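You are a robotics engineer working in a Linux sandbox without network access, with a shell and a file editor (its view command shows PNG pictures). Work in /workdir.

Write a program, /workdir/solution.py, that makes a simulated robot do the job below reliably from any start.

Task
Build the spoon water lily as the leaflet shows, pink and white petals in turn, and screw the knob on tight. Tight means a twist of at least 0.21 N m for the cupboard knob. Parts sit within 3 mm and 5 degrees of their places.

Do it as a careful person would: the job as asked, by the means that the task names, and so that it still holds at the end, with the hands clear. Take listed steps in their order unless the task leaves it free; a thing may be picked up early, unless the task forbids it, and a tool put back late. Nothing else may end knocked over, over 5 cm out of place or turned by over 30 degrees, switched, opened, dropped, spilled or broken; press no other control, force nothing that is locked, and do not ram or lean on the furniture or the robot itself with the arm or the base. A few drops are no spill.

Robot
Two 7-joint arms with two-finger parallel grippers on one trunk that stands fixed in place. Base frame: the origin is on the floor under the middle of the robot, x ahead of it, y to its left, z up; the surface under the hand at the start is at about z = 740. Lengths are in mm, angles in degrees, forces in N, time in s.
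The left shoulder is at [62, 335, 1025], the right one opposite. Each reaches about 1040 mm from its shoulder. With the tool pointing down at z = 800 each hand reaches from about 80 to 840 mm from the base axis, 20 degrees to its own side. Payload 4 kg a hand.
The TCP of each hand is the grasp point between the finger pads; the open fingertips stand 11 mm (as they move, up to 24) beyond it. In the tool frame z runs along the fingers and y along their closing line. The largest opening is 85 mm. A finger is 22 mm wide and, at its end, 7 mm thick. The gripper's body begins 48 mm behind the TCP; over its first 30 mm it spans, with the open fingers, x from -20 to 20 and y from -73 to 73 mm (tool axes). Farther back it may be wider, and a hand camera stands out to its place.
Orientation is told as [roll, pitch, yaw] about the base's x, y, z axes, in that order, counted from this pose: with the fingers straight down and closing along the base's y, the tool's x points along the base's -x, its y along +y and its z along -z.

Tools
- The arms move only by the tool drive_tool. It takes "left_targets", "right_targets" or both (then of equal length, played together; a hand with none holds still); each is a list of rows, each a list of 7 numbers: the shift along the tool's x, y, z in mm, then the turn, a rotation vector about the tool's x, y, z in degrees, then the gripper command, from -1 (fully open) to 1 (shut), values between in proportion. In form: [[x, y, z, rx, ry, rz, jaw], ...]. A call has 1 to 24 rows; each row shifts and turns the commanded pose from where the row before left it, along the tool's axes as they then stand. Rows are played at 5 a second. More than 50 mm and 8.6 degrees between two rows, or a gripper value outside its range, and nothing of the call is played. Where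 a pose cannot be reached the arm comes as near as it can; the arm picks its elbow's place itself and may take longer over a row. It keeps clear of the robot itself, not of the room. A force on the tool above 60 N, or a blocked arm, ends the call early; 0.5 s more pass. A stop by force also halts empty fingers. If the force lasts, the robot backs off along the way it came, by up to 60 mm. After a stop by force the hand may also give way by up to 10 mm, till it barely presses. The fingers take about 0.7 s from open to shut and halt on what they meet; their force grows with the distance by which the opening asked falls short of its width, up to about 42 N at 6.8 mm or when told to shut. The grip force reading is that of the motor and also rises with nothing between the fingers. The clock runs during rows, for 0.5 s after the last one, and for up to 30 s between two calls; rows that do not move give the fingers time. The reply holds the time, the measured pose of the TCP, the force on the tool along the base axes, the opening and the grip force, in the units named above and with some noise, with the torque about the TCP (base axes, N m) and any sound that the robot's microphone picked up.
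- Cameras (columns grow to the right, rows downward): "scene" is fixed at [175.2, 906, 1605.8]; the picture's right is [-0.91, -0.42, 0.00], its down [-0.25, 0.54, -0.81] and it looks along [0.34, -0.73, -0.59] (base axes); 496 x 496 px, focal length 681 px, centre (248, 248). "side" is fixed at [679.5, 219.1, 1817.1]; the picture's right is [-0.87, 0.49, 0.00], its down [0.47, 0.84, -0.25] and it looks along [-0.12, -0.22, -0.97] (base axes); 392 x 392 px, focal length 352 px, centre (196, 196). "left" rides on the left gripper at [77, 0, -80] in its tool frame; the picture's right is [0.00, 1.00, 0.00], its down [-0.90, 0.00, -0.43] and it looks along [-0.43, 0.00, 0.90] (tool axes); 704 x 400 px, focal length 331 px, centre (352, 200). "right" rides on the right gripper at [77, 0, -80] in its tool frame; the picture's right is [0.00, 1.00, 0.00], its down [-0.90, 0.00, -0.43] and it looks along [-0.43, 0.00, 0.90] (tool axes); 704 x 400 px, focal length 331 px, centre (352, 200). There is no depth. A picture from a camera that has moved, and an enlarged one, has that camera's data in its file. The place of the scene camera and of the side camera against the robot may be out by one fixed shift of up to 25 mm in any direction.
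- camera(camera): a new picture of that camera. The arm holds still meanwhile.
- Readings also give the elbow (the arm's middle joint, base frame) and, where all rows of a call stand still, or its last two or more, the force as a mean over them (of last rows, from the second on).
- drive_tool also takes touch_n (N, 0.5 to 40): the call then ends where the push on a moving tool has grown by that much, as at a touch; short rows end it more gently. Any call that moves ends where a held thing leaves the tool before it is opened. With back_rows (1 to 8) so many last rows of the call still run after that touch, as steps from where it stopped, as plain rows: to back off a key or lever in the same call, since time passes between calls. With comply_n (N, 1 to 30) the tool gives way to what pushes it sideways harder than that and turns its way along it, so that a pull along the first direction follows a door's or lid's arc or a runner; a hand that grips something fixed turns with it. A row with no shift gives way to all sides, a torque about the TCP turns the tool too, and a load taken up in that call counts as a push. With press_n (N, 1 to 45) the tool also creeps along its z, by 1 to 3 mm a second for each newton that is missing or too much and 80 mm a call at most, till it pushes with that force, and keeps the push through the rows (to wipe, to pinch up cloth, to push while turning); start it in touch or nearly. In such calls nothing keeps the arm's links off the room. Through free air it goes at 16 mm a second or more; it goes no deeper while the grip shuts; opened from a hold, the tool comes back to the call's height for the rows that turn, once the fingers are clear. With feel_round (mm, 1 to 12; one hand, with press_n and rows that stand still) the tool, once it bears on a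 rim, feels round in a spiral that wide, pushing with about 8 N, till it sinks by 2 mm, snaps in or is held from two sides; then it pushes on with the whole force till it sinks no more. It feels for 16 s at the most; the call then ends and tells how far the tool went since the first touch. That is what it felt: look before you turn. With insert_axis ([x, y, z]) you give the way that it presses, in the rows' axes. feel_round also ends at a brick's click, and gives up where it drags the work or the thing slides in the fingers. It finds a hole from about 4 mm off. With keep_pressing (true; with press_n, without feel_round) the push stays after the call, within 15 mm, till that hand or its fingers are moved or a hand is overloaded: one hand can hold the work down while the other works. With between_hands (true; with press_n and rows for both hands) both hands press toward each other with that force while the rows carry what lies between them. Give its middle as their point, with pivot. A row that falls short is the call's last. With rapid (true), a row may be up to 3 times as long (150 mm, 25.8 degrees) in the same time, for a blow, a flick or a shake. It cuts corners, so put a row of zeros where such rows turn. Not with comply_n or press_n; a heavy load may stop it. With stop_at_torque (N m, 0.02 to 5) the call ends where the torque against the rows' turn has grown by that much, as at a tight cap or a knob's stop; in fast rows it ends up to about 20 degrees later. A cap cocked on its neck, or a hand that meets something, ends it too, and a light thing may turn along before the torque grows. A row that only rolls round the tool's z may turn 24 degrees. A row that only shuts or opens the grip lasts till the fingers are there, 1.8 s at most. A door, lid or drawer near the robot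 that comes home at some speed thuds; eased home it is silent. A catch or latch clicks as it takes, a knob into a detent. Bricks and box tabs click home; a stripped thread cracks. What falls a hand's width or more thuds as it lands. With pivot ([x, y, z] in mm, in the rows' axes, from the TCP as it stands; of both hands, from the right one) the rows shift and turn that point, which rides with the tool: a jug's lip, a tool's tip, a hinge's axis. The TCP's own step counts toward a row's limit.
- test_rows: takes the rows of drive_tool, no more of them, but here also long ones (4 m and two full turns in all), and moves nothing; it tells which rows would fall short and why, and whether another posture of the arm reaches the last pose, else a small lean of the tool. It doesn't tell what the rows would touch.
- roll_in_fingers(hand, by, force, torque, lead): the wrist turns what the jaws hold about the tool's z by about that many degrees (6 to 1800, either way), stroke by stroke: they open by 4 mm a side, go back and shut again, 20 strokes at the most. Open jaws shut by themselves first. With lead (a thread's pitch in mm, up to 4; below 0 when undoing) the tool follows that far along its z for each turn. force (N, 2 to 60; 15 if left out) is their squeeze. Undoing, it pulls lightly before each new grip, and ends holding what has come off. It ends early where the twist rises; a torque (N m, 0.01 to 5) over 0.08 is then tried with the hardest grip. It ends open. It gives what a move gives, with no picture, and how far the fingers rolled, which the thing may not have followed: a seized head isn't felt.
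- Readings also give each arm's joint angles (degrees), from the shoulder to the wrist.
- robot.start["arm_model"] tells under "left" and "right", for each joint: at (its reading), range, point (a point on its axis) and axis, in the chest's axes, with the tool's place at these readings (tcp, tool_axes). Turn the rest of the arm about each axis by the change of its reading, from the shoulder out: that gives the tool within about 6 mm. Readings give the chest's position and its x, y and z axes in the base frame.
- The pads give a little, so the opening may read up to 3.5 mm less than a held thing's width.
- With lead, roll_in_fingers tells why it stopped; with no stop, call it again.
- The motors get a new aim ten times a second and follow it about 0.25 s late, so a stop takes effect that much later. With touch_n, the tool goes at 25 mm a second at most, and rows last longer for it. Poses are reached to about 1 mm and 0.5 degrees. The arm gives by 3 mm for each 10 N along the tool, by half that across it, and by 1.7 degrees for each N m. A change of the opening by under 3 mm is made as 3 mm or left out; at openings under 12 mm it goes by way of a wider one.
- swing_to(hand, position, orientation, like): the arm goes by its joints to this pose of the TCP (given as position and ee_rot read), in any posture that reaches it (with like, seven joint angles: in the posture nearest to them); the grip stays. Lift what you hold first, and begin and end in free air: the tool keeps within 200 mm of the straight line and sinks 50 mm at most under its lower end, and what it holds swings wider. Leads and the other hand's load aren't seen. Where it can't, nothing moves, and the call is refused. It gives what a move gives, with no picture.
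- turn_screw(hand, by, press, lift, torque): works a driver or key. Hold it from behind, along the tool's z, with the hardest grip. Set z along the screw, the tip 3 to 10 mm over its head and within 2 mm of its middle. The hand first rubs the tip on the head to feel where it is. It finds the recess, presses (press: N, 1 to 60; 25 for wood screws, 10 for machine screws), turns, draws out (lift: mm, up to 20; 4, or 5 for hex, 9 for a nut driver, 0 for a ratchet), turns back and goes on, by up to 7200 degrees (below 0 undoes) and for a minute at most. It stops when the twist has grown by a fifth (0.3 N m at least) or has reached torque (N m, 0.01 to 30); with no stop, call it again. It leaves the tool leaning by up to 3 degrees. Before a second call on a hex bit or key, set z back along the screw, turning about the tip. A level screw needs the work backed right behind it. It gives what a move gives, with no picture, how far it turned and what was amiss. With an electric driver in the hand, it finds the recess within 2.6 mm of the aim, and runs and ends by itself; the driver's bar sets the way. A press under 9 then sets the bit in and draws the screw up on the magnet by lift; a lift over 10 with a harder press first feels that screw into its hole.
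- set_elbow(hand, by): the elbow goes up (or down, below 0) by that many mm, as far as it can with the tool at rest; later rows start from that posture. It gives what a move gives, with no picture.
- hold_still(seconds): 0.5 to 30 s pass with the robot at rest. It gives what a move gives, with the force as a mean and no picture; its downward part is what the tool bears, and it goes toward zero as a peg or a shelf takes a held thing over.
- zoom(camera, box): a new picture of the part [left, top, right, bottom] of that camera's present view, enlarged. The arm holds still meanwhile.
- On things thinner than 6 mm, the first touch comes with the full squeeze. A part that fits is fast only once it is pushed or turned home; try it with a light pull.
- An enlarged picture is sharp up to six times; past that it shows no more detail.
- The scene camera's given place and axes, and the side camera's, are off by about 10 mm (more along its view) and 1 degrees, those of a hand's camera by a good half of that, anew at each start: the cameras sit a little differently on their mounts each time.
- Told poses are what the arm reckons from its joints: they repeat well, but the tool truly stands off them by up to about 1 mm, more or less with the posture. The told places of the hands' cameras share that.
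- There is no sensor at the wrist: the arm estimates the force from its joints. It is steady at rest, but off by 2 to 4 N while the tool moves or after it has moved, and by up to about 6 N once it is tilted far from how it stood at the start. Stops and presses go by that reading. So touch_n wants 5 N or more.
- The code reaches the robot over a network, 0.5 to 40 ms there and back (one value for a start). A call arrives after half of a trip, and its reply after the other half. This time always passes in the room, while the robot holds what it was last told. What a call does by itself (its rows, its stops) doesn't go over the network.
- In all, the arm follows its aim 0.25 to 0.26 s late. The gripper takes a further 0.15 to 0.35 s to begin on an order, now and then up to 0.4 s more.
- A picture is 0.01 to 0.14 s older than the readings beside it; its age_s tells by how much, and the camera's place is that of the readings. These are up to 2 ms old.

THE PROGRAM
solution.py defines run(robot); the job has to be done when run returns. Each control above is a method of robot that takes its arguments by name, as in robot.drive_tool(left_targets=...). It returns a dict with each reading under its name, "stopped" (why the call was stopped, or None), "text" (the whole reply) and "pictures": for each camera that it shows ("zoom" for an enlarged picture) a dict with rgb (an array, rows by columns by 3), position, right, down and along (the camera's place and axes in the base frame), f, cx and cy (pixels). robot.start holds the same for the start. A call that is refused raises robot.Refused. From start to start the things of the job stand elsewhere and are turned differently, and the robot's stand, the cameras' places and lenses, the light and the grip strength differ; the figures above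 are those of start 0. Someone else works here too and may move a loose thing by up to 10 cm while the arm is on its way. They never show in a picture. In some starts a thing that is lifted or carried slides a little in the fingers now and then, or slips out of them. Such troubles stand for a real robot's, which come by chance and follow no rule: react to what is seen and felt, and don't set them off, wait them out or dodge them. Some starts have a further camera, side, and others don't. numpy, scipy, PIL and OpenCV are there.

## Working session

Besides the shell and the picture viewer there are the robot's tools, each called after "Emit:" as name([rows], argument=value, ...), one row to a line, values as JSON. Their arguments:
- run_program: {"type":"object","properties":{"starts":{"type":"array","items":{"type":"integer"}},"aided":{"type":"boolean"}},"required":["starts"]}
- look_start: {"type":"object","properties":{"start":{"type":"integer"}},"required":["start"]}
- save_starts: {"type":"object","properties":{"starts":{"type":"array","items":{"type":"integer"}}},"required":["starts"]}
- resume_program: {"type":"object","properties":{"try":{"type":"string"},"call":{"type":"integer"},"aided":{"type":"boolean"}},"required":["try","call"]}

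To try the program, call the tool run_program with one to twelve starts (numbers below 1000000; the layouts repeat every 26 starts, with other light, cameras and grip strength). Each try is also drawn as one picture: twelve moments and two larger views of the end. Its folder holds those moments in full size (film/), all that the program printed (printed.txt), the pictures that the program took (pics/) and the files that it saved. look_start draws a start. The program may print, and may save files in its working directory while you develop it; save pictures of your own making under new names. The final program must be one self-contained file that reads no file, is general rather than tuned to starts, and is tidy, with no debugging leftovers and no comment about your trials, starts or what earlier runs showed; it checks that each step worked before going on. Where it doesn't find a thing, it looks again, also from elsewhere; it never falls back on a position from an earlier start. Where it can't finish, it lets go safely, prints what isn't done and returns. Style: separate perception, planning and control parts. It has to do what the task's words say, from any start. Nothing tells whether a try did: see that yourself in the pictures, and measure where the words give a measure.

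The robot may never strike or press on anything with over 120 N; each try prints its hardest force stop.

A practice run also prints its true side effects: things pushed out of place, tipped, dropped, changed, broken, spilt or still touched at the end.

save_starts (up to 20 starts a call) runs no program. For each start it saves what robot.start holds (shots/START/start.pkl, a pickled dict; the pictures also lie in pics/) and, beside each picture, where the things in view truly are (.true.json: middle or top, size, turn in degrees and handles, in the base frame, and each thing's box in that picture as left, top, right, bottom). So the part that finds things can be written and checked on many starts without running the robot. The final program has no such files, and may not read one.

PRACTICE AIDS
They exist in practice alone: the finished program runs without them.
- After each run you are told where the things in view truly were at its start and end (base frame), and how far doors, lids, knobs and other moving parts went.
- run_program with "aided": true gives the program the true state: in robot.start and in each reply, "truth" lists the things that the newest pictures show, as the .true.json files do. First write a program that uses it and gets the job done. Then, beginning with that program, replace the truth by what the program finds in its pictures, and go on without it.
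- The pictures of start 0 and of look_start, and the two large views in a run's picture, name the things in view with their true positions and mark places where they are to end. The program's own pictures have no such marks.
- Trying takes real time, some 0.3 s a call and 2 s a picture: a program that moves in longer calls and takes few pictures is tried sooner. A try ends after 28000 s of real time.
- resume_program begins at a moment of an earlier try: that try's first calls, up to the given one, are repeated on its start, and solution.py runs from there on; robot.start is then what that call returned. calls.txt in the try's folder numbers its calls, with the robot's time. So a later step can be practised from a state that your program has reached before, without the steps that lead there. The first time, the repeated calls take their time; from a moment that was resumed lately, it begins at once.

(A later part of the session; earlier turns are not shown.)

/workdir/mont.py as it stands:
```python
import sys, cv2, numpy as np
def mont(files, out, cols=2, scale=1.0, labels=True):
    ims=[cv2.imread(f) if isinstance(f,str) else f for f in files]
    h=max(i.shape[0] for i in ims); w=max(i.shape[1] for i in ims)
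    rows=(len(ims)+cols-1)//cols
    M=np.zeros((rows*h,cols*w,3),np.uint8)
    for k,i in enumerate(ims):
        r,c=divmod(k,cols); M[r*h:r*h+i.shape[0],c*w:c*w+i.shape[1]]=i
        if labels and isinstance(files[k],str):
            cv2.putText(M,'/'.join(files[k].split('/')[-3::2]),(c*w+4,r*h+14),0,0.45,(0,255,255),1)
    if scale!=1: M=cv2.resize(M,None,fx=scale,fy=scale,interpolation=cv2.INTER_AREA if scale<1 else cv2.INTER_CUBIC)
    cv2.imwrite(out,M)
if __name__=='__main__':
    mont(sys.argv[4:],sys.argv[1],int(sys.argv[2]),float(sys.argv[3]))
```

Emit:
run_program(starts=[69,57,65,67,75,60])

```text
start 69: the program ran to its end; ended at 2088 s after 1634 calls; force stops 0; side effects: none; picture: runs/049_start69/film.png
truly, at the start (base frame, mm): lily stand middle [695.0, 75.0, 795.0], turned -80.0 degrees; tart tin middle [540.0, -249.0, 748.0], turned -96.0 degrees; large hub middle [531.0, -373.0, 756.0], turned -97.0 degrees; soup spoon middle [563.0, 296.0, 743.0], turned 99.0 degrees; soup spoon middle [381.0, 319.0, 743.0], turned -71.0 degrees; soup spoon middle [505.0, 406.0, 743.0], turned 113.0 degrees; soup spoon middle [543.0, -41.0, 743.0], turned -40.0 degrees; soup spoon middle [518.0, 190.0, 743.0], turned 136.0 degrees; soup spoon middle [697.0, 230.0, 743.0], turned -84.0 degrees; soup spoon middle [750.0, 294.0, 743.0], turned 23.0 degrees; soup spoon middle [694.0, 508.0, 743.0], turned -92.0 degrees; small hub middle [415.0, -148.0, 761.0], turned -2.0 degrees; teaspoon middle [561.0, 13.0, 742.0], turned 137.0 degrees; teaspoon middle [649.0, -393.0, 742.0], turned 0.0 degrees; teaspoon middle [658.0, -277.0, 760.0], turned 91.0 degrees; teaspoon middle [672.0, -90.0, 742.0], turned 0.0 degrees
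truly, at the end (base frame, mm): lily stand middle [695.0, 75.0, 795.0], turned -80.0 degrees; tart tin middle [696.0, 74.0, 770.0], turned -80.0 degrees; large hub middle [695.0, 76.0, 780.0], turned -30.0 degrees; soup spoon middle [713.0, 9.0, 787.0], turned -75.0 degrees; soup spoon middle [635.0, 110.0, 787.0], turned 150.0 degrees; soup spoon middle [677.0, 143.0, 787.0], turned 105.0 degrees; soup spoon middle [660.0, 16.0, 787.0], turned -120.0 degrees; soup spoon middle [628.0, 57.0, 787.0], turned -165.0 degrees; soup spoon middle [756.0, 42.0, 787.0], turned -30.0 degrees; soup spoon middle [762.0, 94.0, 787.0], turned 15.0 degrees; soup spoon middle [730.0, 136.0, 787.0], turned 60.0 degrees; small hub middle [695.0, 75.0, 818.0], turned -162.0 degrees; teaspoon middle [649.0, 60.0, 817.0], turned -162.0 degrees; teaspoon middle [731.0, 42.0, 817.0], turned -42.0 degrees; teaspoon middle [706.0, 123.0, 817.0], turned 78.0 degrees; teaspoon middle [659.0, 107.0, 817.0], turned 138.0 degrees
[203] Trying again: a swing was stopped: stopped (right hand): the held thing left the tool; the commanded pose is n
[455] Trying again: a move was stopped: stopped in row 6 (right hand): the held thing left the tool; the commanded p
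[1204] Trying again: a swing was stopped: stopped (right hand): the held thing left the tool; the commanded pose is n
[1291] Trying again: a swing was stopped: stopped (left hand): the held thing left the tool; the commanded pose is no
[1632] Stopped: a disc is nowhere to be seen. Not built in: disc, knob.

start 57: the program ran to its end; ended at 2335 s after 1533 calls; force stops 0; side effects: none; picture: runs/049_start57/film.png
truly, at the start (base frame, mm): lily stand middle [675.0, 0.0, 795.0], turned -90.0 degrees; tart tin middle [582.0, -219.0, 748.0], turned -90.0 degrees; large hub middle [507.0, -406.0, 756.0], turned -160.0 degrees; soup spoon middle [836.0, 322.0, 743.0], turned 16.0 degrees; soup spoon middle [563.0, 308.0, 743.0], turned -18.0 degrees; soup spoon middle [488.0, 72.0, 743.0], turned -82.0 degrees; soup spoon middle [552.0, 139.0, 743.0], turned -167.0 degrees; soup spoon middle [712.0, 518.0, 743.0], turned -129.0 degrees; soup spoon middle [454.0, 279.0, 743.0], turned -45.0 degrees; soup spoon middle [792.0, 213.0, 743.0], turned -150.0 degrees; soup spoon middle [730.0, 121.0, 743.0], turned -4.0 degrees; small hub middle [715.0, -449.0, 761.0], turned 133.0 degrees; teaspoon middle [581.0, 65.0, 742.0], turned -117.0 degrees; teaspoon middle [445.0, -181.0, 742.0], turned -139.0 degrees; teaspoon middle [757.0, 16.0, 742.0], turned -29.0 degrees; teaspoon middle [785.0, -303.0, 760.0], turned -127.0 degrees
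truly, at the end (base frame, mm): lily stand middle [606.0, -2.0, 795.0], turned -92.0 degrees; tart tin middle [606.0, -1.0, 770.0], turned -81.0 degrees; large hub middle [605.0, -2.0, 780.0], turned -122.0 degrees; soup spoon middle [665.0, -38.0, 787.0], turned -32.0 degrees; soup spoon middle [589.0, 66.0, 787.0], turned 103.0 degrees; soup spoon middle [642.0, 57.0, 787.0], turned 58.0 degrees; soup spoon middle [622.0, -69.0, 787.0], turned -77.0 degrees; soup spoon middle [569.0, -61.0, 787.0], turned -122.0 degrees; soup spoon middle [538.0, -18.0, 787.0], turned -167.0 degrees; soup spoon middle [546.0, 35.0, 787.0], turned 148.0 degrees; soup spoon middle [673.0, 14.0, 787.0], turned 13.0 degrees; small hub middle [606.0, -1.0, 818.0], turned 119.0 degrees; teaspoon middle [581.0, -43.0, 817.0], turned -121.0 degrees; teaspoon middle [631.0, 40.0, 817.0], turned 59.0 degrees; teaspoon middle [583.0, 42.0, 817.0], turned 119.0 degrees; teaspoon middle [655.0, -2.0, 817.0], turned -1.0 degrees
[441] Trying again: the teaspoon lies otherwise than it seemed.
[602] Trying again: the pink spoon is no longer where it was.
[1531] The lily is built, and its knob is tightened with about 0.36 N m.

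start 65: the program ran to its end; ended at 2260 s after 1492 calls; force stops 0; side effects: none; picture: runs/049_start65/film.png
truly, at the start (base frame, mm): lily stand middle [643.0, 11.0, 795.0], turned -98.0 degrees; tart tin middle [509.0, -223.0, 748.0], turned -92.0 degrees; large hub middle [603.0, -484.0, 756.0], turned -134.0 degrees; soup spoon middle [570.0, 333.0, 743.0], turned 91.0 degrees; soup spoon middle [759.0, 446.0, 743.0], turned 142.0 degrees; soup spoon middle [793.0, 280.0, 743.0], turned -173.0 degrees; soup spoon middle [481.0, 214.0, 743.0], turned 102.0 degrees; soup spoon middle [379.0, 101.0, 743.0], turned -67.0 degrees; soup spoon middle [502.0, 334.0, 743.0], turned 158.0 degrees; soup spoon middle [649.0, 117.0, 743.0], turned 17.0 degrees; soup spoon middle [750.0, -34.0, 743.0], turned 90.0 degrees; small hub middle [598.0, -369.0, 761.0], turned 56.0 degrees; teaspoon middle [481.0, -28.0, 742.0], turned -137.0 degrees; teaspoon middle [766.0, -389.0, 742.0], turned -73.0 degrees; teaspoon middle [604.0, -71.0, 742.0], turned -89.0 degrees; teaspoon middle [547.0, 70.0, 742.0], turned -119.0 degrees
truly, at the end (base frame, mm): lily stand middle [643.0, 11.0, 795.0], turned -98.0 degrees; tart tin middle [643.0, 12.0, 770.0], turned -79.0 degrees; large hub middle [643.0, 11.0, 780.0], turned -98.0 degrees; soup spoon middle [712.0, 1.0, 787.0], turned -8.0 degrees; soup spoon middle [699.0, 52.0, 787.0], turned 37.0 degrees; soup spoon middle [653.0, 79.0, 787.0], turned 82.0 degrees; soup spoon middle [601.0, 66.0, 787.0], turned 127.0 degrees; soup spoon middle [633.0, -58.0, 787.0], turned -98.0 degrees; soup spoon middle [588.0, -31.0, 787.0], turned -143.0 degrees; soup spoon middle [574.0, 21.0, 787.0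], turned 172.0 degrees; soup spoon middle [685.0, -45.0, 787.0], turned -53.0 degrees; small hub middle [643.0, 12.0, 818.0], turned -100.0 degrees; teaspoon middle [597.0, -5.0, 817.0], turned -160.0 degrees; teaspoon middle [689.0, 29.0, 817.0], turned 20.0 degrees; teaspoon middle [606.0, 43.0, 817.0], turned 140.0 degrees; teaspoon middle [635.0, -36.0, 817.0], turned -100.0 degrees
[118] Trying again: the tin is no longer where it was.
[386] Trying again: there is less room round the pink spoon than it seemed.
[718] Trying again: the pink spoon has slipped out.
[720] Trying again: a move was stopped: stopped in row 1 (left hand): the held thing left the tool; the commanded po
[759] Trying again: a swing was stopped: stopped (left hand): the held thing left the tool; the commanded pose is no
[828] Trying again: the white spoon lies otherwise than it seemed.
[1490] The lily is built, and its knob is tightened with about 0.35 N m.

start 67: the program ran to its end; ended at 1875 s after 1260 calls; force stops 0; side effects: none; picture: runs/049_start67/film.png
truly, at the start (base frame, mm): lily stand middle [390.0, 117.0, 795.0], turned 82.0 degrees; tart tin middle [536.0, -223.0, 748.0], turned -86.0 degrees; large hub middle [837.0, -414.0, 756.0], turned 179.0 degrees; soup spoon middle [519.0, 312.0, 743.0], turned 25.0 degrees; soup spoon middle [753.0, 395.0, 743.0], turned 167.0 degrees; soup spoon middle [693.0, 236.0, 743.0], turned -85.0 degrees; soup spoon middle [638.0, -67.0, 743.0], turned 19.0 degrees; soup spoon middle [687.0, 91.0, 743.0], turned -136.0 degrees; soup spoon middle [540.0, 415.0, 743.0], turned 175.0 degrees; soup spoon middle [785.0, 280.0, 743.0], turned 49.0 degrees; soup spoon middle [414.0, 275.0, 743.0], turned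 -1.0 degrees; small hub middle [533.0, -379.0, 761.0], turned 139.0 degrees; teaspoon middle [667.0, -411.0, 742.0], turned 120.0 degrees; teaspoon middle [587.0, 35.0, 742.0], turned 160.0 degrees; teaspoon middle [400.0, -337.0, 742.0], turned -70.0 degrees; teaspoon middle [721.0, -129.0, 760.0], turned -164.0 degrees
truly, at the end (base frame, mm): lily stand middle [389.0, 117.0, 795.0], turned 81.0 degrees; tart tin middle [390.0, 116.0, 770.0], turned -91.0 degrees; large hub middle [389.0, 117.0, 780.0], turned 178.0 degrees; soup spoon middle [458.0, 114.0, 787.0], turned -2.0 degrees; soup spoon middle [439.0, 164.0, 787.0], turned 43.0 degrees; soup spoon middle [387.0, 47.0, 787.0], turned -92.0 degrees; soup spoon middle [341.0, 167.0, 787.0], turned 133.0 degrees; soup spoon middle [319.0, 119.0, 787.0], turned 178.0 degrees; soup spoon middle [338.0, 69.0, 787.0], turned -137.0 degrees; soup spoon middle [390.0, 186.0, 787.0], turned 88.0 degrees; soup spoon middle [437.0, 66.0, 787.0], turned -47.0 degrees; small hub middle [389.0, 117.0, 818.0], turned 88.0 degrees; teaspoon middle [432.0, 140.0, 817.0], turned 28.0 degrees; teaspoon middle [387.0, 69.0, 817.0], turned -92.0 degrees; teaspoon middle [430.0, 91.0, 817.0], turned -32.0 degrees; teaspoon middle [348.0, 143.0, 817.0], turned 148.0 degrees
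[257] Trying again: the knob lies otherwise than it seemed.
[1258] The lily is built, and its knob is tightened with about 0.32 N m.

start 75: the program ran to its end; ended at 2070 s after 1350 calls; force stops 0; side effects: none; picture: runs/049_start75/film.png
truly, at the start (base frame, mm): lily stand middle [389.0, 67.0, 795.0], turned 58.0 degrees; tart tin middle [488.0, -168.0, 748.0], turned -108.0 degrees; large hub middle [483.0, -309.0, 756.0], turned -99.0 degrees; soup spoon middle [479.0, 203.0, 743.0], turned 12.0 degrees; soup spoon middle [626.0, 568.0, 743.0], turned -113.0 degrees; soup spoon middle [418.0, 384.0, 743.0], turned -125.0 degrees; soup spoon middle [557.0, -8.0, 743.0], turned 84.0 degrees; soup spoon middle [733.0, 471.0, 743.0], turned 61.0 degrees; soup spoon middle [607.0, 381.0, 763.0], turned -20.0 degrees; soup spoon middle [805.0, 314.0, 743.0], turned 78.0 degrees; soup spoon middle [701.0, 232.0, 743.0], turned 63.0 degrees; small hub middle [818.0, -313.0, 761.0], turned -121.0 degrees; teaspoon middle [750.0, -60.0, 742.0], turned -172.0 degrees; teaspoon middle [452.0, -66.0, 742.0], turned 15.0 degrees; teaspoon middle [732.0, -16.0, 742.0], turned 92.0 degrees; teaspoon middle [633.0, 10.0, 742.0], turned 105.0 degrees
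truly, at the end (base frame, mm): lily stand middle [389.0, 67.0, 795.0], turned 58.0 degrees; tart tin middle [390.0, 67.0, 770.0], turned -128.0 degrees; large hub middle [389.0, 67.0, 780.0], turned -138.0 degrees; soup spoon middle [338.0, 21.0, 787.0], turned -138.0 degrees; soup spoon middle [392.0, 137.0, 787.0], turned 87.0 degrees; soup spoon middle [441.0, 114.0, 787.0], turned 42.0 degrees; soup spoon middle [458.0, 64.0, 787.0], turned -3.0 degrees; soup spoon middle [342.0, 119.0, 787.0], turned 132.0 degrees; soup spoon middle [320.0, 71.0, 787.0], turned 177.0 degrees; soup spoon middle [436.0, 16.0, 787.0], turned -48.0 degrees; soup spoon middle [386.0, -2.0, 787.0], turned -93.0 degrees; small hub middle [390.0, 67.0, 818.0], turned 162.0 degrees; teaspoon middle [400.0, 19.0, 817.0], turned -78.0 degrees; teaspoon middle [343.0, 81.0, 817.0], turned 162.0 degrees; teaspoon middle [353.0, 34.0, 817.0], turned -138.0 degrees; teaspoon middle [436.0, 52.0, 817.0], turned -18.0 degrees
[301] Trying again: the white spoon is no longer where it was.
[519] Trying again: there is less room round the pink spoon than it seemed.
[1341] The lily is built, and its knob is tightened with about 0.30 N m.

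start 60: the program ran to its end; ended at 2458 s after 1703 calls; force stops 0; side effects: none; picture: runs/049_start60/film.png
truly, at the start (base frame, mm): lily stand middle [612.0, 20.0, 795.0], turned 176.0 degrees; tart tin middle [586.0, -238.0, 748.0], turned -85.0 degrees; large hub middle [560.0, -370.0, 756.0], turned 55.0 degrees; soup spoon middle [586.0, 406.0, 743.0], turned -145.0 degrees; soup spoon middle [628.0, 305.0, 767.0], turned -180.0 degrees; soup spoon middle [702.0, 498.0, 743.0], turned -47.0 degrees; soup spoon middle [635.0, 146.0, 743.0], turned -44.0 degrees; soup spoon middle [770.0, 156.0, 743.0], turned 124.0 degrees; soup spoon middle [735.0, 358.0, 743.0], turned -75.0 degrees; soup spoon middle [732.0, 245.0, 767.0], turned 0.0 degrees; soup spoon middle [886.0, 341.0, 743.0], turned -164.0 degrees; small hub middle [418.0, -166.0, 761.0], turned 73.0 degrees; teaspoon middle [682.0, -53.0, 742.0], turned -106.0 degrees; teaspoon middle [690.0, -446.0, 742.0], turned 98.0 degrees; teaspoon middle [810.0, -321.0, 742.0], turned -15.0 degrees; teaspoon middle [426.0, 27.0, 742.0], turned -54.0 degrees
truly, at the end (base frame, mm): lily stand middle [613.0, 19.0, 795.0], turned 167.0 degrees; tart tin middle [613.0, 19.0, 770.0], turned -100.0 degrees; large hub middle [613.0, 19.0, 780.0], turned 118.0 degrees; soup spoon middle [581.0, 81.0, 787.0], turned 117.0 degrees; soup spoon middle [547.0, 41.0, 787.0], turned 163.0 degrees; soup spoon middle [675.0, 51.0, 787.0], turned 27.0 degrees; soup spoon middle [593.0, -47.0, 787.0], turned -107.0 degrees; soup spoon middle [552.0, -13.0, 787.0], turned -152.0 degrees; soup spoon middle [680.0, -1.0, 787.0], turned -17.0 degrees; soup spoon middle [646.0, -42.0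, 787.0], turned -62.0 degrees; soup spoon middle [635.0, 86.0, 787.0], turned 73.0 degrees; small hub middle [613.0, 20.0, 818.0], turned -3.0 degrees; teaspoon middle [564.0, 22.0, 817.0], turned 177.0 degrees; teaspoon middle [639.0, 61.0, 817.0], turned 57.0 degrees; teaspoon middle [661.0, 17.0, 817.0], turned -3.0 degrees; teaspoon middle [591.0, 63.0, 817.0], turned 117.0 degrees
[172] Trying again: a swing was stopped: stopped (right hand): the held thing left the tool; the commanded pose is n
[289] Trying again: the teaspoon lies otherwise than it seemed.
[362] Trying again: a move was stopped: stopped in row 3 (left hand): the held thing left the tool; the commanded po
[710] Trying again: the white spoon has slipped out.
[712] Trying again: a move was stopped: stopped in row 1 (left hand): the held thing left the tool; the commanded po
[1050] Trying again: the teaspoon has slipped out.
[1052] Trying again: a move was stopped: stopped in row 1 (right hand): the held thing left the tool; the commanded p
[1385] Trying again: a move was stopped: stopped in row 3 (right hand): the held thing left the tool; the commanded p
[1427] Trying again: a move was stopped: stopped in row 4 (right hand): the held thing left the tool; the commanded p
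[1515] Trying again: a move was stopped: stopped in row 4 (left hand): the held thing left the tool; the commanded po
[1701] The lily is built, and its knob is tightened with about 0.30 N m.
```

```bash
cd /workdir; sed -n '/TAKE \w* disc/,$p' runs/049_start69/log.txt | sed -E 's/ +/ /g' | cut -c1-260 | head -40; python lg.py -b runs/049_start69 | cut -c1-200 | head -40
```

```text
[1182 1610s] TAKE right disc [ 602.9 -484.5 740. ] yaw1.2 tilt0.0 pitch-10 roll17 w52 lean20 direct slot None cost 0.8
[1196 1632s] close_in d=[ 0.86 -0.15 -0.84] r=[0.1 0.1 0.6] score 0.82 n296 
[1202 1639s] check_hold d=[ 0.79 0.09 -0.11] r=[0.6 0.4 0.4] score 0.82 n132 
[1202 1639s] take width 51.5 
[1204 1640s] call swing_to {} stopped: stopped (right hand): the held thing left the tool {'heard': 'thud'} [675.4, -252.6, 904.6] [-0.9, 3.4, 0.7] 12.8 [-0.25, -0.13, -0.28]
[1204 1642s] PRINT Trying again: a swing was stopped: stopped (right hand): the held thing left the tool; the commanded pose is now the measured one.
[1204 1642s] at right [ 15. 40. 2. 79. 18. 48. -57.] [ 675. -253. 905.] open 12.8
[1220 1652s] review +disc [ 768. -311.6 752.3] yaw-179.9 tilt180.0 s0.84
[1220 1652s] look_over [ 679. -258. 750.] [] 
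[1220 1652s] TAKE right disc [ 768. -311.6 752.3] yaw-179.9 tilt180.0 pitch137 roll-21 w52 lean47 RELAY slot None cost 9.4
[1231 1672s] close_in d=[-0.45 -1.24 0.08] r=[-0. 0.1 -0.3] score 0.83 n639 
[1237 1678s] check_hold d=[ 0.2 -0.61 -0.19] r=[ 0.1 -0.1 0.2] score 0.77 n284 
[1237 1678s] take width 50.9 
[1245 1702s] check_hold d=[-0.29 0.1 0. ] r=[-0.1 0. 0.2] score 0.77 n284 
[1250 1708s] let_go [484.3 -3.6 765.1] yaw17.0 tilt72.1 
[1268 1723s] review +disc [452.6 25.9 752.3] yaw178.4 tilt180.0 s0.85
[1268 1723s] look_over [476. 5. 769.] [] 
[1268 1723s] TAKE left disc [452.6 25.9 752.3] yaw178.4 tilt180.0 pitch-141 roll47 w52 lean58 RELAY slot None cost 8.3
[1280 1748s] close_in d=[ 0.18 -1.12 -0.21] r=[ 0.5 0.5 -0.1] score 0.81 n638 
[1288 1757s] check_hold d=[0.41 0.63 0.28] r=[ 0.2 -0.5 0.2] score 0.76 n288 
[1288 1757s] take width 51.2 
[1291 1762s] call swing_to {} stopped: stopped (left hand): the held thing left the tool {'heard': 'thud'} [458.0, 34.1, 1030.2] [0.3, 1.2, 1.2] 17.9 [0.14, 0.27, 0.38]
[1291 1763s] PRINT Trying again: a swing was stopped: stopped (left hand): the held thing left the tool; the commanded pose is now the measured one.
[1291 1763s] at left [ 6. 30. -6. 88. -45. 77. 137.] [ 458. 34. 1030.] open 17.9
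[1308 1775s] review +disc [492.2 16.1 752.8] yaw179.1 tilt180.0 s0.86
[1308 1775s] look_over [462. 29. 750.] [] 
[1308 1775s] TAKE right disc [492.2 16.1 752.8] yaw179.1 tilt180.0 pitch-141 roll-47 w52 lean58 RELAY slot None cost 8.3
[1322 1804s] close_in d=[1.58 0.56 0.45] r=[-0.7 0.4 0. ] score 0.83 n638 
[1331 1814s] check_hold d=[ 0.62 -0.42 0.02] r=[ 0.4 -0.5 0. ] score 0.77 n295 
[1331 1814s] take width 51.8 
[1341 1836s] check_hold d=[-0.04 0. -0.17] r=[ 0.5 -0.3 -0. ] score 0.79 n296 
[1346 1842s] let_go [474. 0.9 765.6] yaw-80.2 tilt72.1 
[1364 1856s] look_over [485. 1. 769.] ['disc'] 
[1380 1868s] look_over [615. 1. 769.] ['disc'] 
[1395 1878s] look_over [485. 131. 769.] ['disc'] 
[1411 1892s] look_over [355. 1. 769.] ['disc'] 
[1427 1903s] look_over [ 485. -129. 769.] ['disc'] 
[1444 1917s] look_over [533. 647. 740.] ['disc'] 
[1460 1929s] look_over [622. 645. 740.] ['disc'] 
[1467 1932s] look_over [534. 731. 740.] ['disc'] 
== runs/049_start69
     102 153s survey missing [] cpu52
102 l tin (539,-248) t0 p21 l33 sN c0.1 ch.61[0.7,-0.5,0.1|-0.9,-1.0,-3.5] in[0.6,-1.9,-2.2] ok.63[-0.7,-0.8,-1.2|0.2]
137 r large (531,-372) t0 p-10 l20 sN c0.8 ch.82[0.9,-0.7,-0.0|-0.0,-0.2,8.5] me.74[-1.5,1.1,0.4|-0.1,0.0,1.2] in[0.1,-0.9,-1.4] ok.83[-0.0,-0.9,-0.8|0.1]
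179 r teaspoon (585,-9) t26 p5 l30 CLEAR w8 sN c0.1 ch.79[-1.4,0.1,0.0|-0.6,3.5,0.0]
     203 call swing_to {} stopped: stopped (right hand): the held thing left the tool {'heard': 'thud'} [493.1, -7.4, 937.6] [2.5, 0.4, -0.3] 0.0 [-0.03, 0.28, 0.0]
     203 323s PRINT Trying again: a swing was stopped: stopped (right hand): the held thing left the tool; the commanded pose is now the measured one.
     220 334s review -pink spoon [509.8 -12.4 740.3] yaw-40.1 tilt23.0; +teaspoon [ 436.4 -251.9 740.6] yaw36.5 tilt29.5 s0.81; +pink spoon [555.3 -46.6 740.5] yaw-36.7 tilt24.1 s0.83; ~white
220 l long (641,286) t0 p-0 l0 DRAG w80 sN c6.2
     258 384s drag pull [-25. 0. 0.] moved {'long rack': array([-24.9, -0.5, 0. ])} 
427 r pink (555,-46) t24 p5 l29 s4 c0.8 me.79[-1.2,1.7,-1.7|0.0,0.0,-0.1] ch.80[-3.0,0.1,0.8|0.2,7.7,-0.1]
     455 call drive_tool {'touch_n': 14} stopped: stopped in row 6 (right hand): the held thing left the tool {'heard': 'thud'} [460.4, -0.3, 863.4] [0.4, 0.4, 0.5] 0.0 [0.03, 0.16, 0.28]
     455 669s PRINT Trying again: a move was stopped: stopped in row 6 (right hand): the held thing left the tool; the commanded pose is now the measured one.
602 l long (617,286) t0 p-0 l0 DRAG w80 sN c6.0
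     641 894s drag pull [25. 0. 0.] moved {'long rack': array([-0.3, 0.2, 0. ])} 
680 l small (410,-148) t0 p-0 l0 sN c0.2 ch.84[0.7,0.1,-0.2|0.1,-0.4,-9.2] T in[-0.0,-0.2,-0.8] ok.84[-0.2,-0.0,-0.7|0.4]
719 r teaspoon (436,-251) t30 p10 l39 s0 c1.1 ch.81[-1.4,0.3,0.7|0.5,4.8,-0.2] in[-0.7,0.3,-1.7] ok.80[-0.2,0.0,-1.3|0.8]
1088 r teaspoon (885,-308) t28 p-0 l30 RELAY w8 s3 c2.8 ch.75[-0.2,-0.5,-0.1|-0.9,0.2,3.0] ch.76[0.0,-3.4,-0.3|-8.7,-0.1,-1.3]
1182 r disc (602,-484) t0 p-10 l20 sN c0.8
     1204 call swing_to {} stopped: stopped (right hand): the held thing left the tool {'heard': 'thud'} [675.4, -252.6, 904.6] [-0.9, 3.4, 0.7] 12.8 [-0.25, -0.13, -0.28]
     1204 1642s PRINT Trying again: a swing was stopped: stopped (right hand): the held thing left the tool; the commanded pose is now the measured one.
     1220 1652s review +disc [ 768. -311.6 752.3] yaw-179.9 tilt180.0 s0.84
1220 r disc (768,-311) t180 p137 l47 RELAY w52 sN c9.4
     1268 1723s review +disc [452.6 25.9 752.3] yaw178.4 tilt180.0 s0.85
1268 l disc (452,25) t180 p-141 l58 RELAY w52 sN c8.3
     1291 call swing_to {} stopped: stopped (left hand): the held thing left the tool {'heard': 'thud'} [458.0, 34.1, 1030.2] [0.3, 1.2, 1.2] 17.9 [0.14, 0.27, 0.38]
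     1291 1763s PRINT Trying again: a swing was stopped: stopped (left hand): the held thing left the tool; the commanded pose is now the measured one.
     1308 1775s review +disc [492.2 16.1 752.8] yaw179.1 tilt180.0 s0.86
1308 r disc (492,16) t180 p-141 l58 RELAY w52 sN c8.3
     1364 1856s look_over [485. 1. 769.] ['disc'] 
     1380 1868s look_over [615. 1. 769.] ['disc'] 
     1395 1878s look_over [485. 131. 769.] ['disc'] 
     1411 1892s look_over [355. 1. 769.] ['disc'] 
     1427 1903s look_over [ 485. -129. 769.] ['disc'] 
     1444 1917s look_over [533. 647. 740.] ['disc'] 
     1460 1929s look_over [622. 645. 740.] ['disc'] 
     1467 1932s look_over [534. 731. 740.] ['disc'] 
     1474 1935s look_over [623. 715. 740.] ['disc'] 
     1483 1943s look_over [ 400. -450. 740.] ['disc'] 
     1491 1948s look_over [ 720. -450. 740.] ['disc'] 
```

View /workdir/runs/049_start69/film.png

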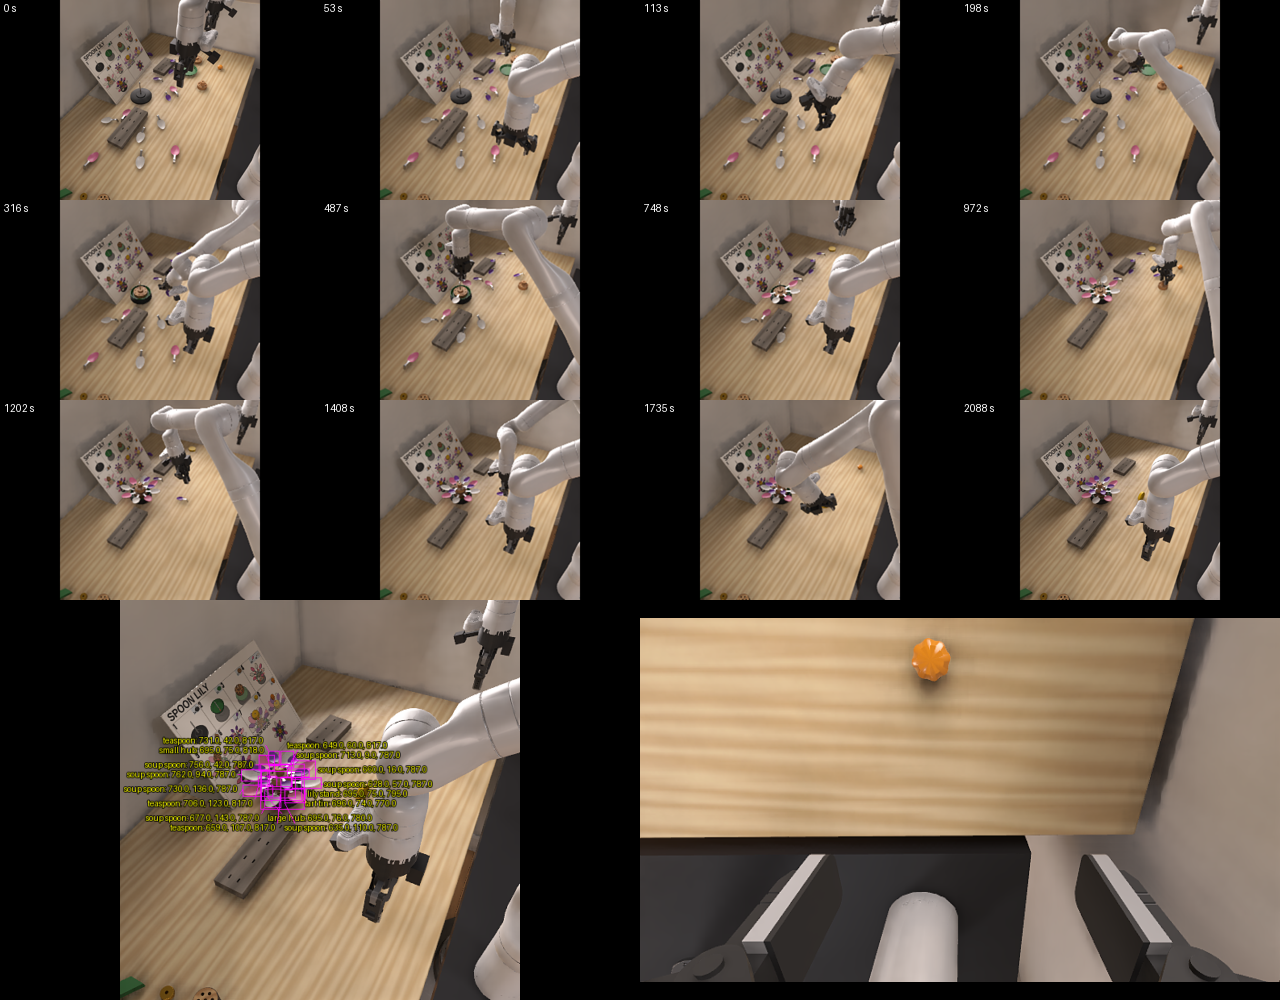

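```bash
cd /workdir && ls runs/049_start69/pics | grep -E '^14[0-9][0-9]_(left|right).png' | head -5; python mont.py v/kk.jpg 2 1 $(ls runs/049_start69/pics/14[0-9][0-9]_{left,right}.png 2>/dev/null| head -4); for s in 57 65 67 75 60; do python lg.py -b runs/049_start$s | cut -c1-170 | grep -v 'PRINT\| call '; done
```

```text
1415_right.png
1423_right.png
1431_right.png
1439_right.png
1446_right.png
== runs/049_start57
     109 159s survey missing [] cpu53
109 l tin (582,-219) t0 p21 l33 sN c0.1 in[0.8,0.2,-2.7] ok.58[0.6,0.5,-1.4|0.3]
292 r stand (674,0) t0 p-0 l0 DRAG w6 sN c6.4
     332 494s drag pull [-70. 0. 0.] moved {'stand': array([-69.1, -0.6, 0. ])} 
432 l teaspoon (729,33) t29 p-40 l14 CLEAR w8 sN c0.8 close_in!.82
442 r teaspoon (731,32) t21 p-30 l12 CLEAR w8 sN c0.7 cl.81[1.7,-0.2,-7.2|-0.8,-1.2,-0.4]
592 l pink (326,40) t23 p5 l28 s1 c0.4
     602 889s LOSE pink spoon [326.4 40.3 740.2] yaw-0.2 tilt23.3 opening 18.9 close_in!.07
     619 903s review +pink spoon [250.2 -23.7 762.2] yaw-3.2 tilt167.6 s0.84
937 l pink (250,-23) t168 p-150 l42 RELAY w10 s7 c4.9 cl.75[-2.7,-0.9,1.1|0.3,1.8,0.3]
1031 r small (717,-452) t0 p-0 l0 sN c0.3 ch.83[0.2,-0.5,-0.3|-0.2,-0.0,-7.6] in[0.2,0.2,-1.9] ok.81[0.3,0.1,-0.7|0.2]
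1294 r teaspoon (802,-280) t5 p5 l6 RELAY w28 s5 c4.9
1390 r disc (865,-317) t0 p-20 l20 sN c0.5 ch.80[-0.6,0.2,-1.0|0.1,3.6,0.6] ch.73[-2.3,0.4,-5.2|1.1,3.9,0.1] ch.65[1.9,0.5,4.2|2.2,-3.7,0.3] in[0.1,-0.1,-3.4] ok.79[0.7,-
1434 r knob (531,179) t0 p-0 l0 sN c0.0 ch.57[-0.7,0.0,1.6|-0.1,-0.3,-0.2] T T
     1528 2327s tighten 0.358 d=[-0.8 0.73 -1.09] r=[-0.4 0.1 35. ] 
== runs/049_start65
     110 165s survey missing [] cpu54
110 l tin (509,-223) t0 p21 l33 sN c0.1
     118 212s LOSE tin [ 509.8 -223.8 740. ] yaw-2.0 tilt0.0 opening 12.0 close_in!.10
     137 230s review -white spoon [361.1 137.4 740.4] yaw-64.6 tilt13.4; +white spoon [364.2 137.9 740.6] yaw-66.8 tilt22.3 s0.82; +tin [ 589.4 -274.4 740.2] yaw16.7 tilt
324 r teaspoon (602,-38) t29 p10 l38 CLEAR w8 sN c0.8 cl.81[2.2,-1.5,-2.2|-2.0,-2.2,-0.5] ch.70[-0.7,-0.3,1.9|-0.4,3.0,0.2]
373 l pink (753,-77) t23 p5 l28 CLEAR w10 sN c0.1 cl.82[1.4,3.7,-0.0|4.4,-0.4,0.8]
480 r pink (470,17) t22 p5 l27 s5 c0.4 cl.77[-2.7,0.4,2.7|-0.1,1.6,0.1] ch.76[1.8,0.1,-2.1|0.3,-3.0,-0.1] in[0.4,0.5,-0.0] ok.80[-0.6,0.3,1.4|2.9]
571 l pink (490,170) t23 p5 l28 s1 c0.7 cl.74[-1.3,0.4,3.2|1.5,1.2,0.3] ch.76[1.8,-0.6,-1.8|-0.0,-2.7,0.5] T in[-0.5,0.1,0.2] ok.81[-1.2,0.0,1.1|2.7]
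698 l pink (542,318) t22 p5 l27 s3 c1.0 check_hold!.77
738 l pink (569,294) t24 p-15 l10 RELAY w38 s3 c3.3
817 l white (572,289) t26 p-0 l27 RELAY w10 s6 c3.3 close_in!.77
829 l white (583,289) t24 p-23 l0 DRAG w0 sN c5.9
     844 1216s push pull [ -26.53 -133.39 0. ] 
860 l white (590,191) t24 p-15 l9 RELAY w38 s6 c3.2 ch.82[-0.5,3.4,-0.8|0.5,-0.3,-3.9]
1176 r teaspoon (706,-317) t5 p-5 l4 RELAY w28 s4 c4.6
1400 r knob (541,-102) t0 p-0 l0 sN c0.0 T T
     1487 2251s tighten 0.346 d=[0.08 0.49 0.61] r=[-0. 0.3 36. ] 
== runs/049_start67
     112 167s survey missing [] cpu53
112 l tin (536,-223) t0 p21 l33 sN c0.1 ch.54[-0.4,-0.2,-0.3|0.1,0.4,-0.1] in[0.9,-0.9,-3.3] ok.55[1.0,-0.6,-1.3|0.4]
155 r large (835,-414) t0 p-20 l20 sN c0.8 ch.76[-1.1,-0.1,-1.7|-0.3,1.4,0.1] in[0.5,0.9,-1.3] ok.83[0.9,0.9,0.4|0.4]
249 l knob (360,-22) t46 p-10 l36 CLEAR w31 sN c0.3 close_in!.45
610 l white (757,245) t22 p-25 l4 RELAY w10 s2 c1.0 cl.83[1.9,2.4,-0.0|3.7,-0.6,0.6]
700 r small (532,-379) t0 p-0 l0 sN c0.3 ch.83[0.8,-0.5,-0.0|-0.3,0.1,6.3] me.76[0.4,2.3,0.3|0.0,0.0,-1.0] in[0.2,0.0,-1.2] ok.84[0.2,0.3,-0.8|0.4]
1014 r teaspoon (755,-238) t29 p-44 l18 DRAG w0 sN c5.7
     1032 1411s push pull [ 20.68 -103.96 0. ] 
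1179 r knob (509,-30) t0 p-0 l0 sN c0.0 T in[-0.7,0.1,0.6]
     1255 1868s tighten 0.320 d=[-0.28 -0.14 -0.2 ] r=[-0.1 0.1 35.9] 
== runs/049_start75
     112 174s survey missing [] cpu55
112 l tin (487,-167) t0 p28 l33 sN c0.1 ch.54[-0.5,-0.1,-0.3|-0.2,0.4,0.2] in[0.2,-0.8,-2.9] ok.56[0.6,-0.3,-1.0|0.3]
292 l white (438,193) t22 p5 l27 s7 c0.4
     301 490s LOSE white spoon [438. 193.7 740.3] yaw11.1 tilt21.8 opening 19.2 close_in!.24
     318 503s review +white spoon [504.7 207.6 760.9] yaw42.9 tilt166.1 s0.83; ~disc d=[ 3. -4.6 0.36] r=[ 0. 0. -0.1]
408 l pink (568,395) t12 p5 l17 s4 c0.8 T T
507 l pink (682,192) t23 p15 l38 s6 c2.3
520 l pink (680,194) t23 p-15 l8 RELAY w38 s6 c4.1
610 l white (795,271) t23 p-0 l29 RELAY w10 s5 c1.8 ch.81[0.5,-0.8,-0.6|-0.7,-0.8,3.9]
     651 970s REFUSED swing_to it found no way there; nothing moved from [ 64.7 35.4 -0.7 72.3 10.2 68.2 -66.5] [ 341.9 -164.3 967.6] {'position': array([ 329.35, -207.38
     652 972s REFUSED swing_to it found no way there; nothing moved from [ 68. 43.5 -0.3 57.7 12.9 81.4 -46.5] [ 339.7 -189.1 967.1] {'position': array([ 329.35, -207.38,
     653 973s REFUSED swing_to it found no way there; nothing moved from [ 68.9 47.9 -1.8 49.6 15.2 88.7 -36.8] [ 335.3 -199.4 967. ] {'position': array([ 329.35, -207.38
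     653 973s REFUSED swing_to it found no way there; nothing moved from [ 68.9 47.9 -1.8 49.6 15.2 88.7 -36.8] [ 335.3 -199.4 967. ] {'position': array([ 332.62, -203.57
     653 973s REFUSED swing_to it found no way there; nothing moved from [ 68.9 47.9 -1.8 49.6 15.2 88.7 -36.8] [ 335.3 -199.4 967. ] {'position': array([ 368.5 , -191.62
     653 973s REFUSED swing_to it found no way there; nothing moved from [ 68.9 47.9 -1.8 49.6 15.2 88.7 -36.8] [ 335.3 -199.4 967. ] {'position': array([ 351.96, -195.54
     653 973s REFUSED swing_to it found no way there; nothing moved from [ 68.9 47.9 -1.8 49.6 15.2 88.7 -36.8] [ 335.3 -199.4 967. ] {'position': array([ 343.59, -197.48
     653 973s REFUSED swing_to it found no way there; nothing moved from [ 68.9 47.9 -1.8 49.6 15.2 88.7 -36.8] [ 335.3 -199.4 967. ] {'position': array([ 339.36, -198.49
699 l white (504,207) t166 p165 l1 RELAY w10 s5 c5.2
     744 1090s review +white spoon [550.1 -70.9 761.4] yaw89.7 tilt167.1 s0.84
744 r white (550,-70) t167 p-135 l58 CLEAR w10 sN c4.0 ch.53[-1.1,0.4,1.2|0.5,2.0,-0.4]
843 r small (816,-314) t0 p5 l10 sN c0.3 ch.83[1.1,-1.0,0.0|-0.3,0.1,8.9] in[0.4,0.6,-1.4] ok.84[0.3,0.5,-0.9|0.3]
1117 r teaspoon (782,-58) t26 p-15 l12 RELAY w8 s4 c2.4 cl.81[0.1,-3.0,0.4|-10.7,1.3,-4.2]
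1245 l knob (696,172) t0 p-0 l0 sN c0.3 T T in[-1.6,0.3,0.8]
     1338 2064s tighten 0.299 d=[-0.59 0.1 0.11] r=[ 0.1 -0.1 40.2] 
== runs/049_start60
     107 162s survey missing [] cpu58
107 l tin (585,-239) t0 p11 l33 sN c0.1 in[0.0,-1.4,-2.3] ok.56[0.0,-0.9,-1.6|0.4]
147 r large (559,-370) t0 p-0 l0 sN c0.3
     188 296s review -teaspoon [410.2 46.9 744.3] yaw-53.2 tilt12.5; +large hub [ 576.1 -103. 740. ] yaw48.1 tilt0.0 s0.85; +teaspoon [407. 53.6 740.3] yaw-53.3 tilt27.7 
225 r teaspoon (688,-21) t29 p5 l34 CLEAR w8 sN c6.5 ch.54[0.3,-0.1,-0.3|0.5,-0.7,0.2]
279 l teaspoon (678,-9) t30 p-40 l13 CLEAR w8 sN c0.9 close_in!.82
290 r teaspoon (679,-11) t22 p-30 l12 CLEAR w8 sN c1.1 cl.83[0.7,2.9,-2.2|1.4,3.4,0.3] ch.81[-1.6,0.3,2.0|-0.1,3.5,-0.3]
603 l white (620,429) t23 p5 l28 s3 c0.8 ch.64[-2.9,-0.7,1.5|-1.7,7.6,0.1] T in[-0.0,0.3,-0.7] ok.83[0.5,0.5,-0.8|0.1]
689 l white (690,245) t4 p-0 l4 s7 c1.3 check_hold!.81
     730 1034s review +white spoon [687.8 225.2 763.8] yaw16.0 tilt41.0 s0.82
730 l pink (723,398) t22 p-22 l0 DRAG w0 sN c5.2
     746 1073s push pull [ 0. 136. 0.] 
763 l pink (679,485) t24 p-10 l15 s0 c1.8 cl.82[2.8,0.1,-1.3|0.6,-4.2,0.2] ch.82[-1.6,0.6,2.2|1.6,3.2,0.3] in[0.1,0.2,-1.7] ok.81[-0.7,0.5,-0.7|1.7]
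857 r white (508,-189) t24 p5 l29 s7 c0.4 ch.82[-1.2,0.1,0.4|-0.2,4.0,-0.1] in[-0.0,0.3,-1.2] ok.83[0.2,0.4,-1.2|0.1]
893 r small (417,-166) t0 p-0 l0 sN c0.0 ch.84[-0.0,0.1,0.0|0.3,-0.0,-8.7] in[0.7,0.4,-1.3] ok.82[0.3,0.1,-0.3|0.3]
987 r teaspoon (393,-82) t28 p5 l33 s3 c0.4 ch.70[-0.0,-0.1,0.3|3.5,0.4,0.5] in[-0.2,-0.8,-1.1] ok.78[-1.3,-0.7,0.1|2.7]
1026 r teaspoon (344,149) t28 p5 l34 s5 c0.5 check_hold!.77
1245 r short (744,-235) t0 p-0 l0 DRAG w80 sN c9.0
     1284 1756s drag pull [ 0. 25. 0.] moved {'short rack': array([-0.8, 24.9, 0. ])} 
1284 r teaspoon (777,-312) t28 p-46 l18 DRAG w0 sN c6.8
     1298 1786s push pull [103.96 -20.68 0. ] 
1365 r teaspoon (434,-33) t28 p-0 l28 s0 c0.6
1403 r teaspoon (445,-79) t30 p-0 l30 s0 c0.6
1494 l teaspoon (379,-10) t28 p-0 l29 s0 c0.6
1614 r knob (486,116) t0 p-0 l0 sN c0.0 T in[0.1,-0.7,-0.4]
     1698 2449s tighten 0.296 d=[ 0.31 -0.41 -0.79] r=[ 0.2 0.1 53.9] 
```

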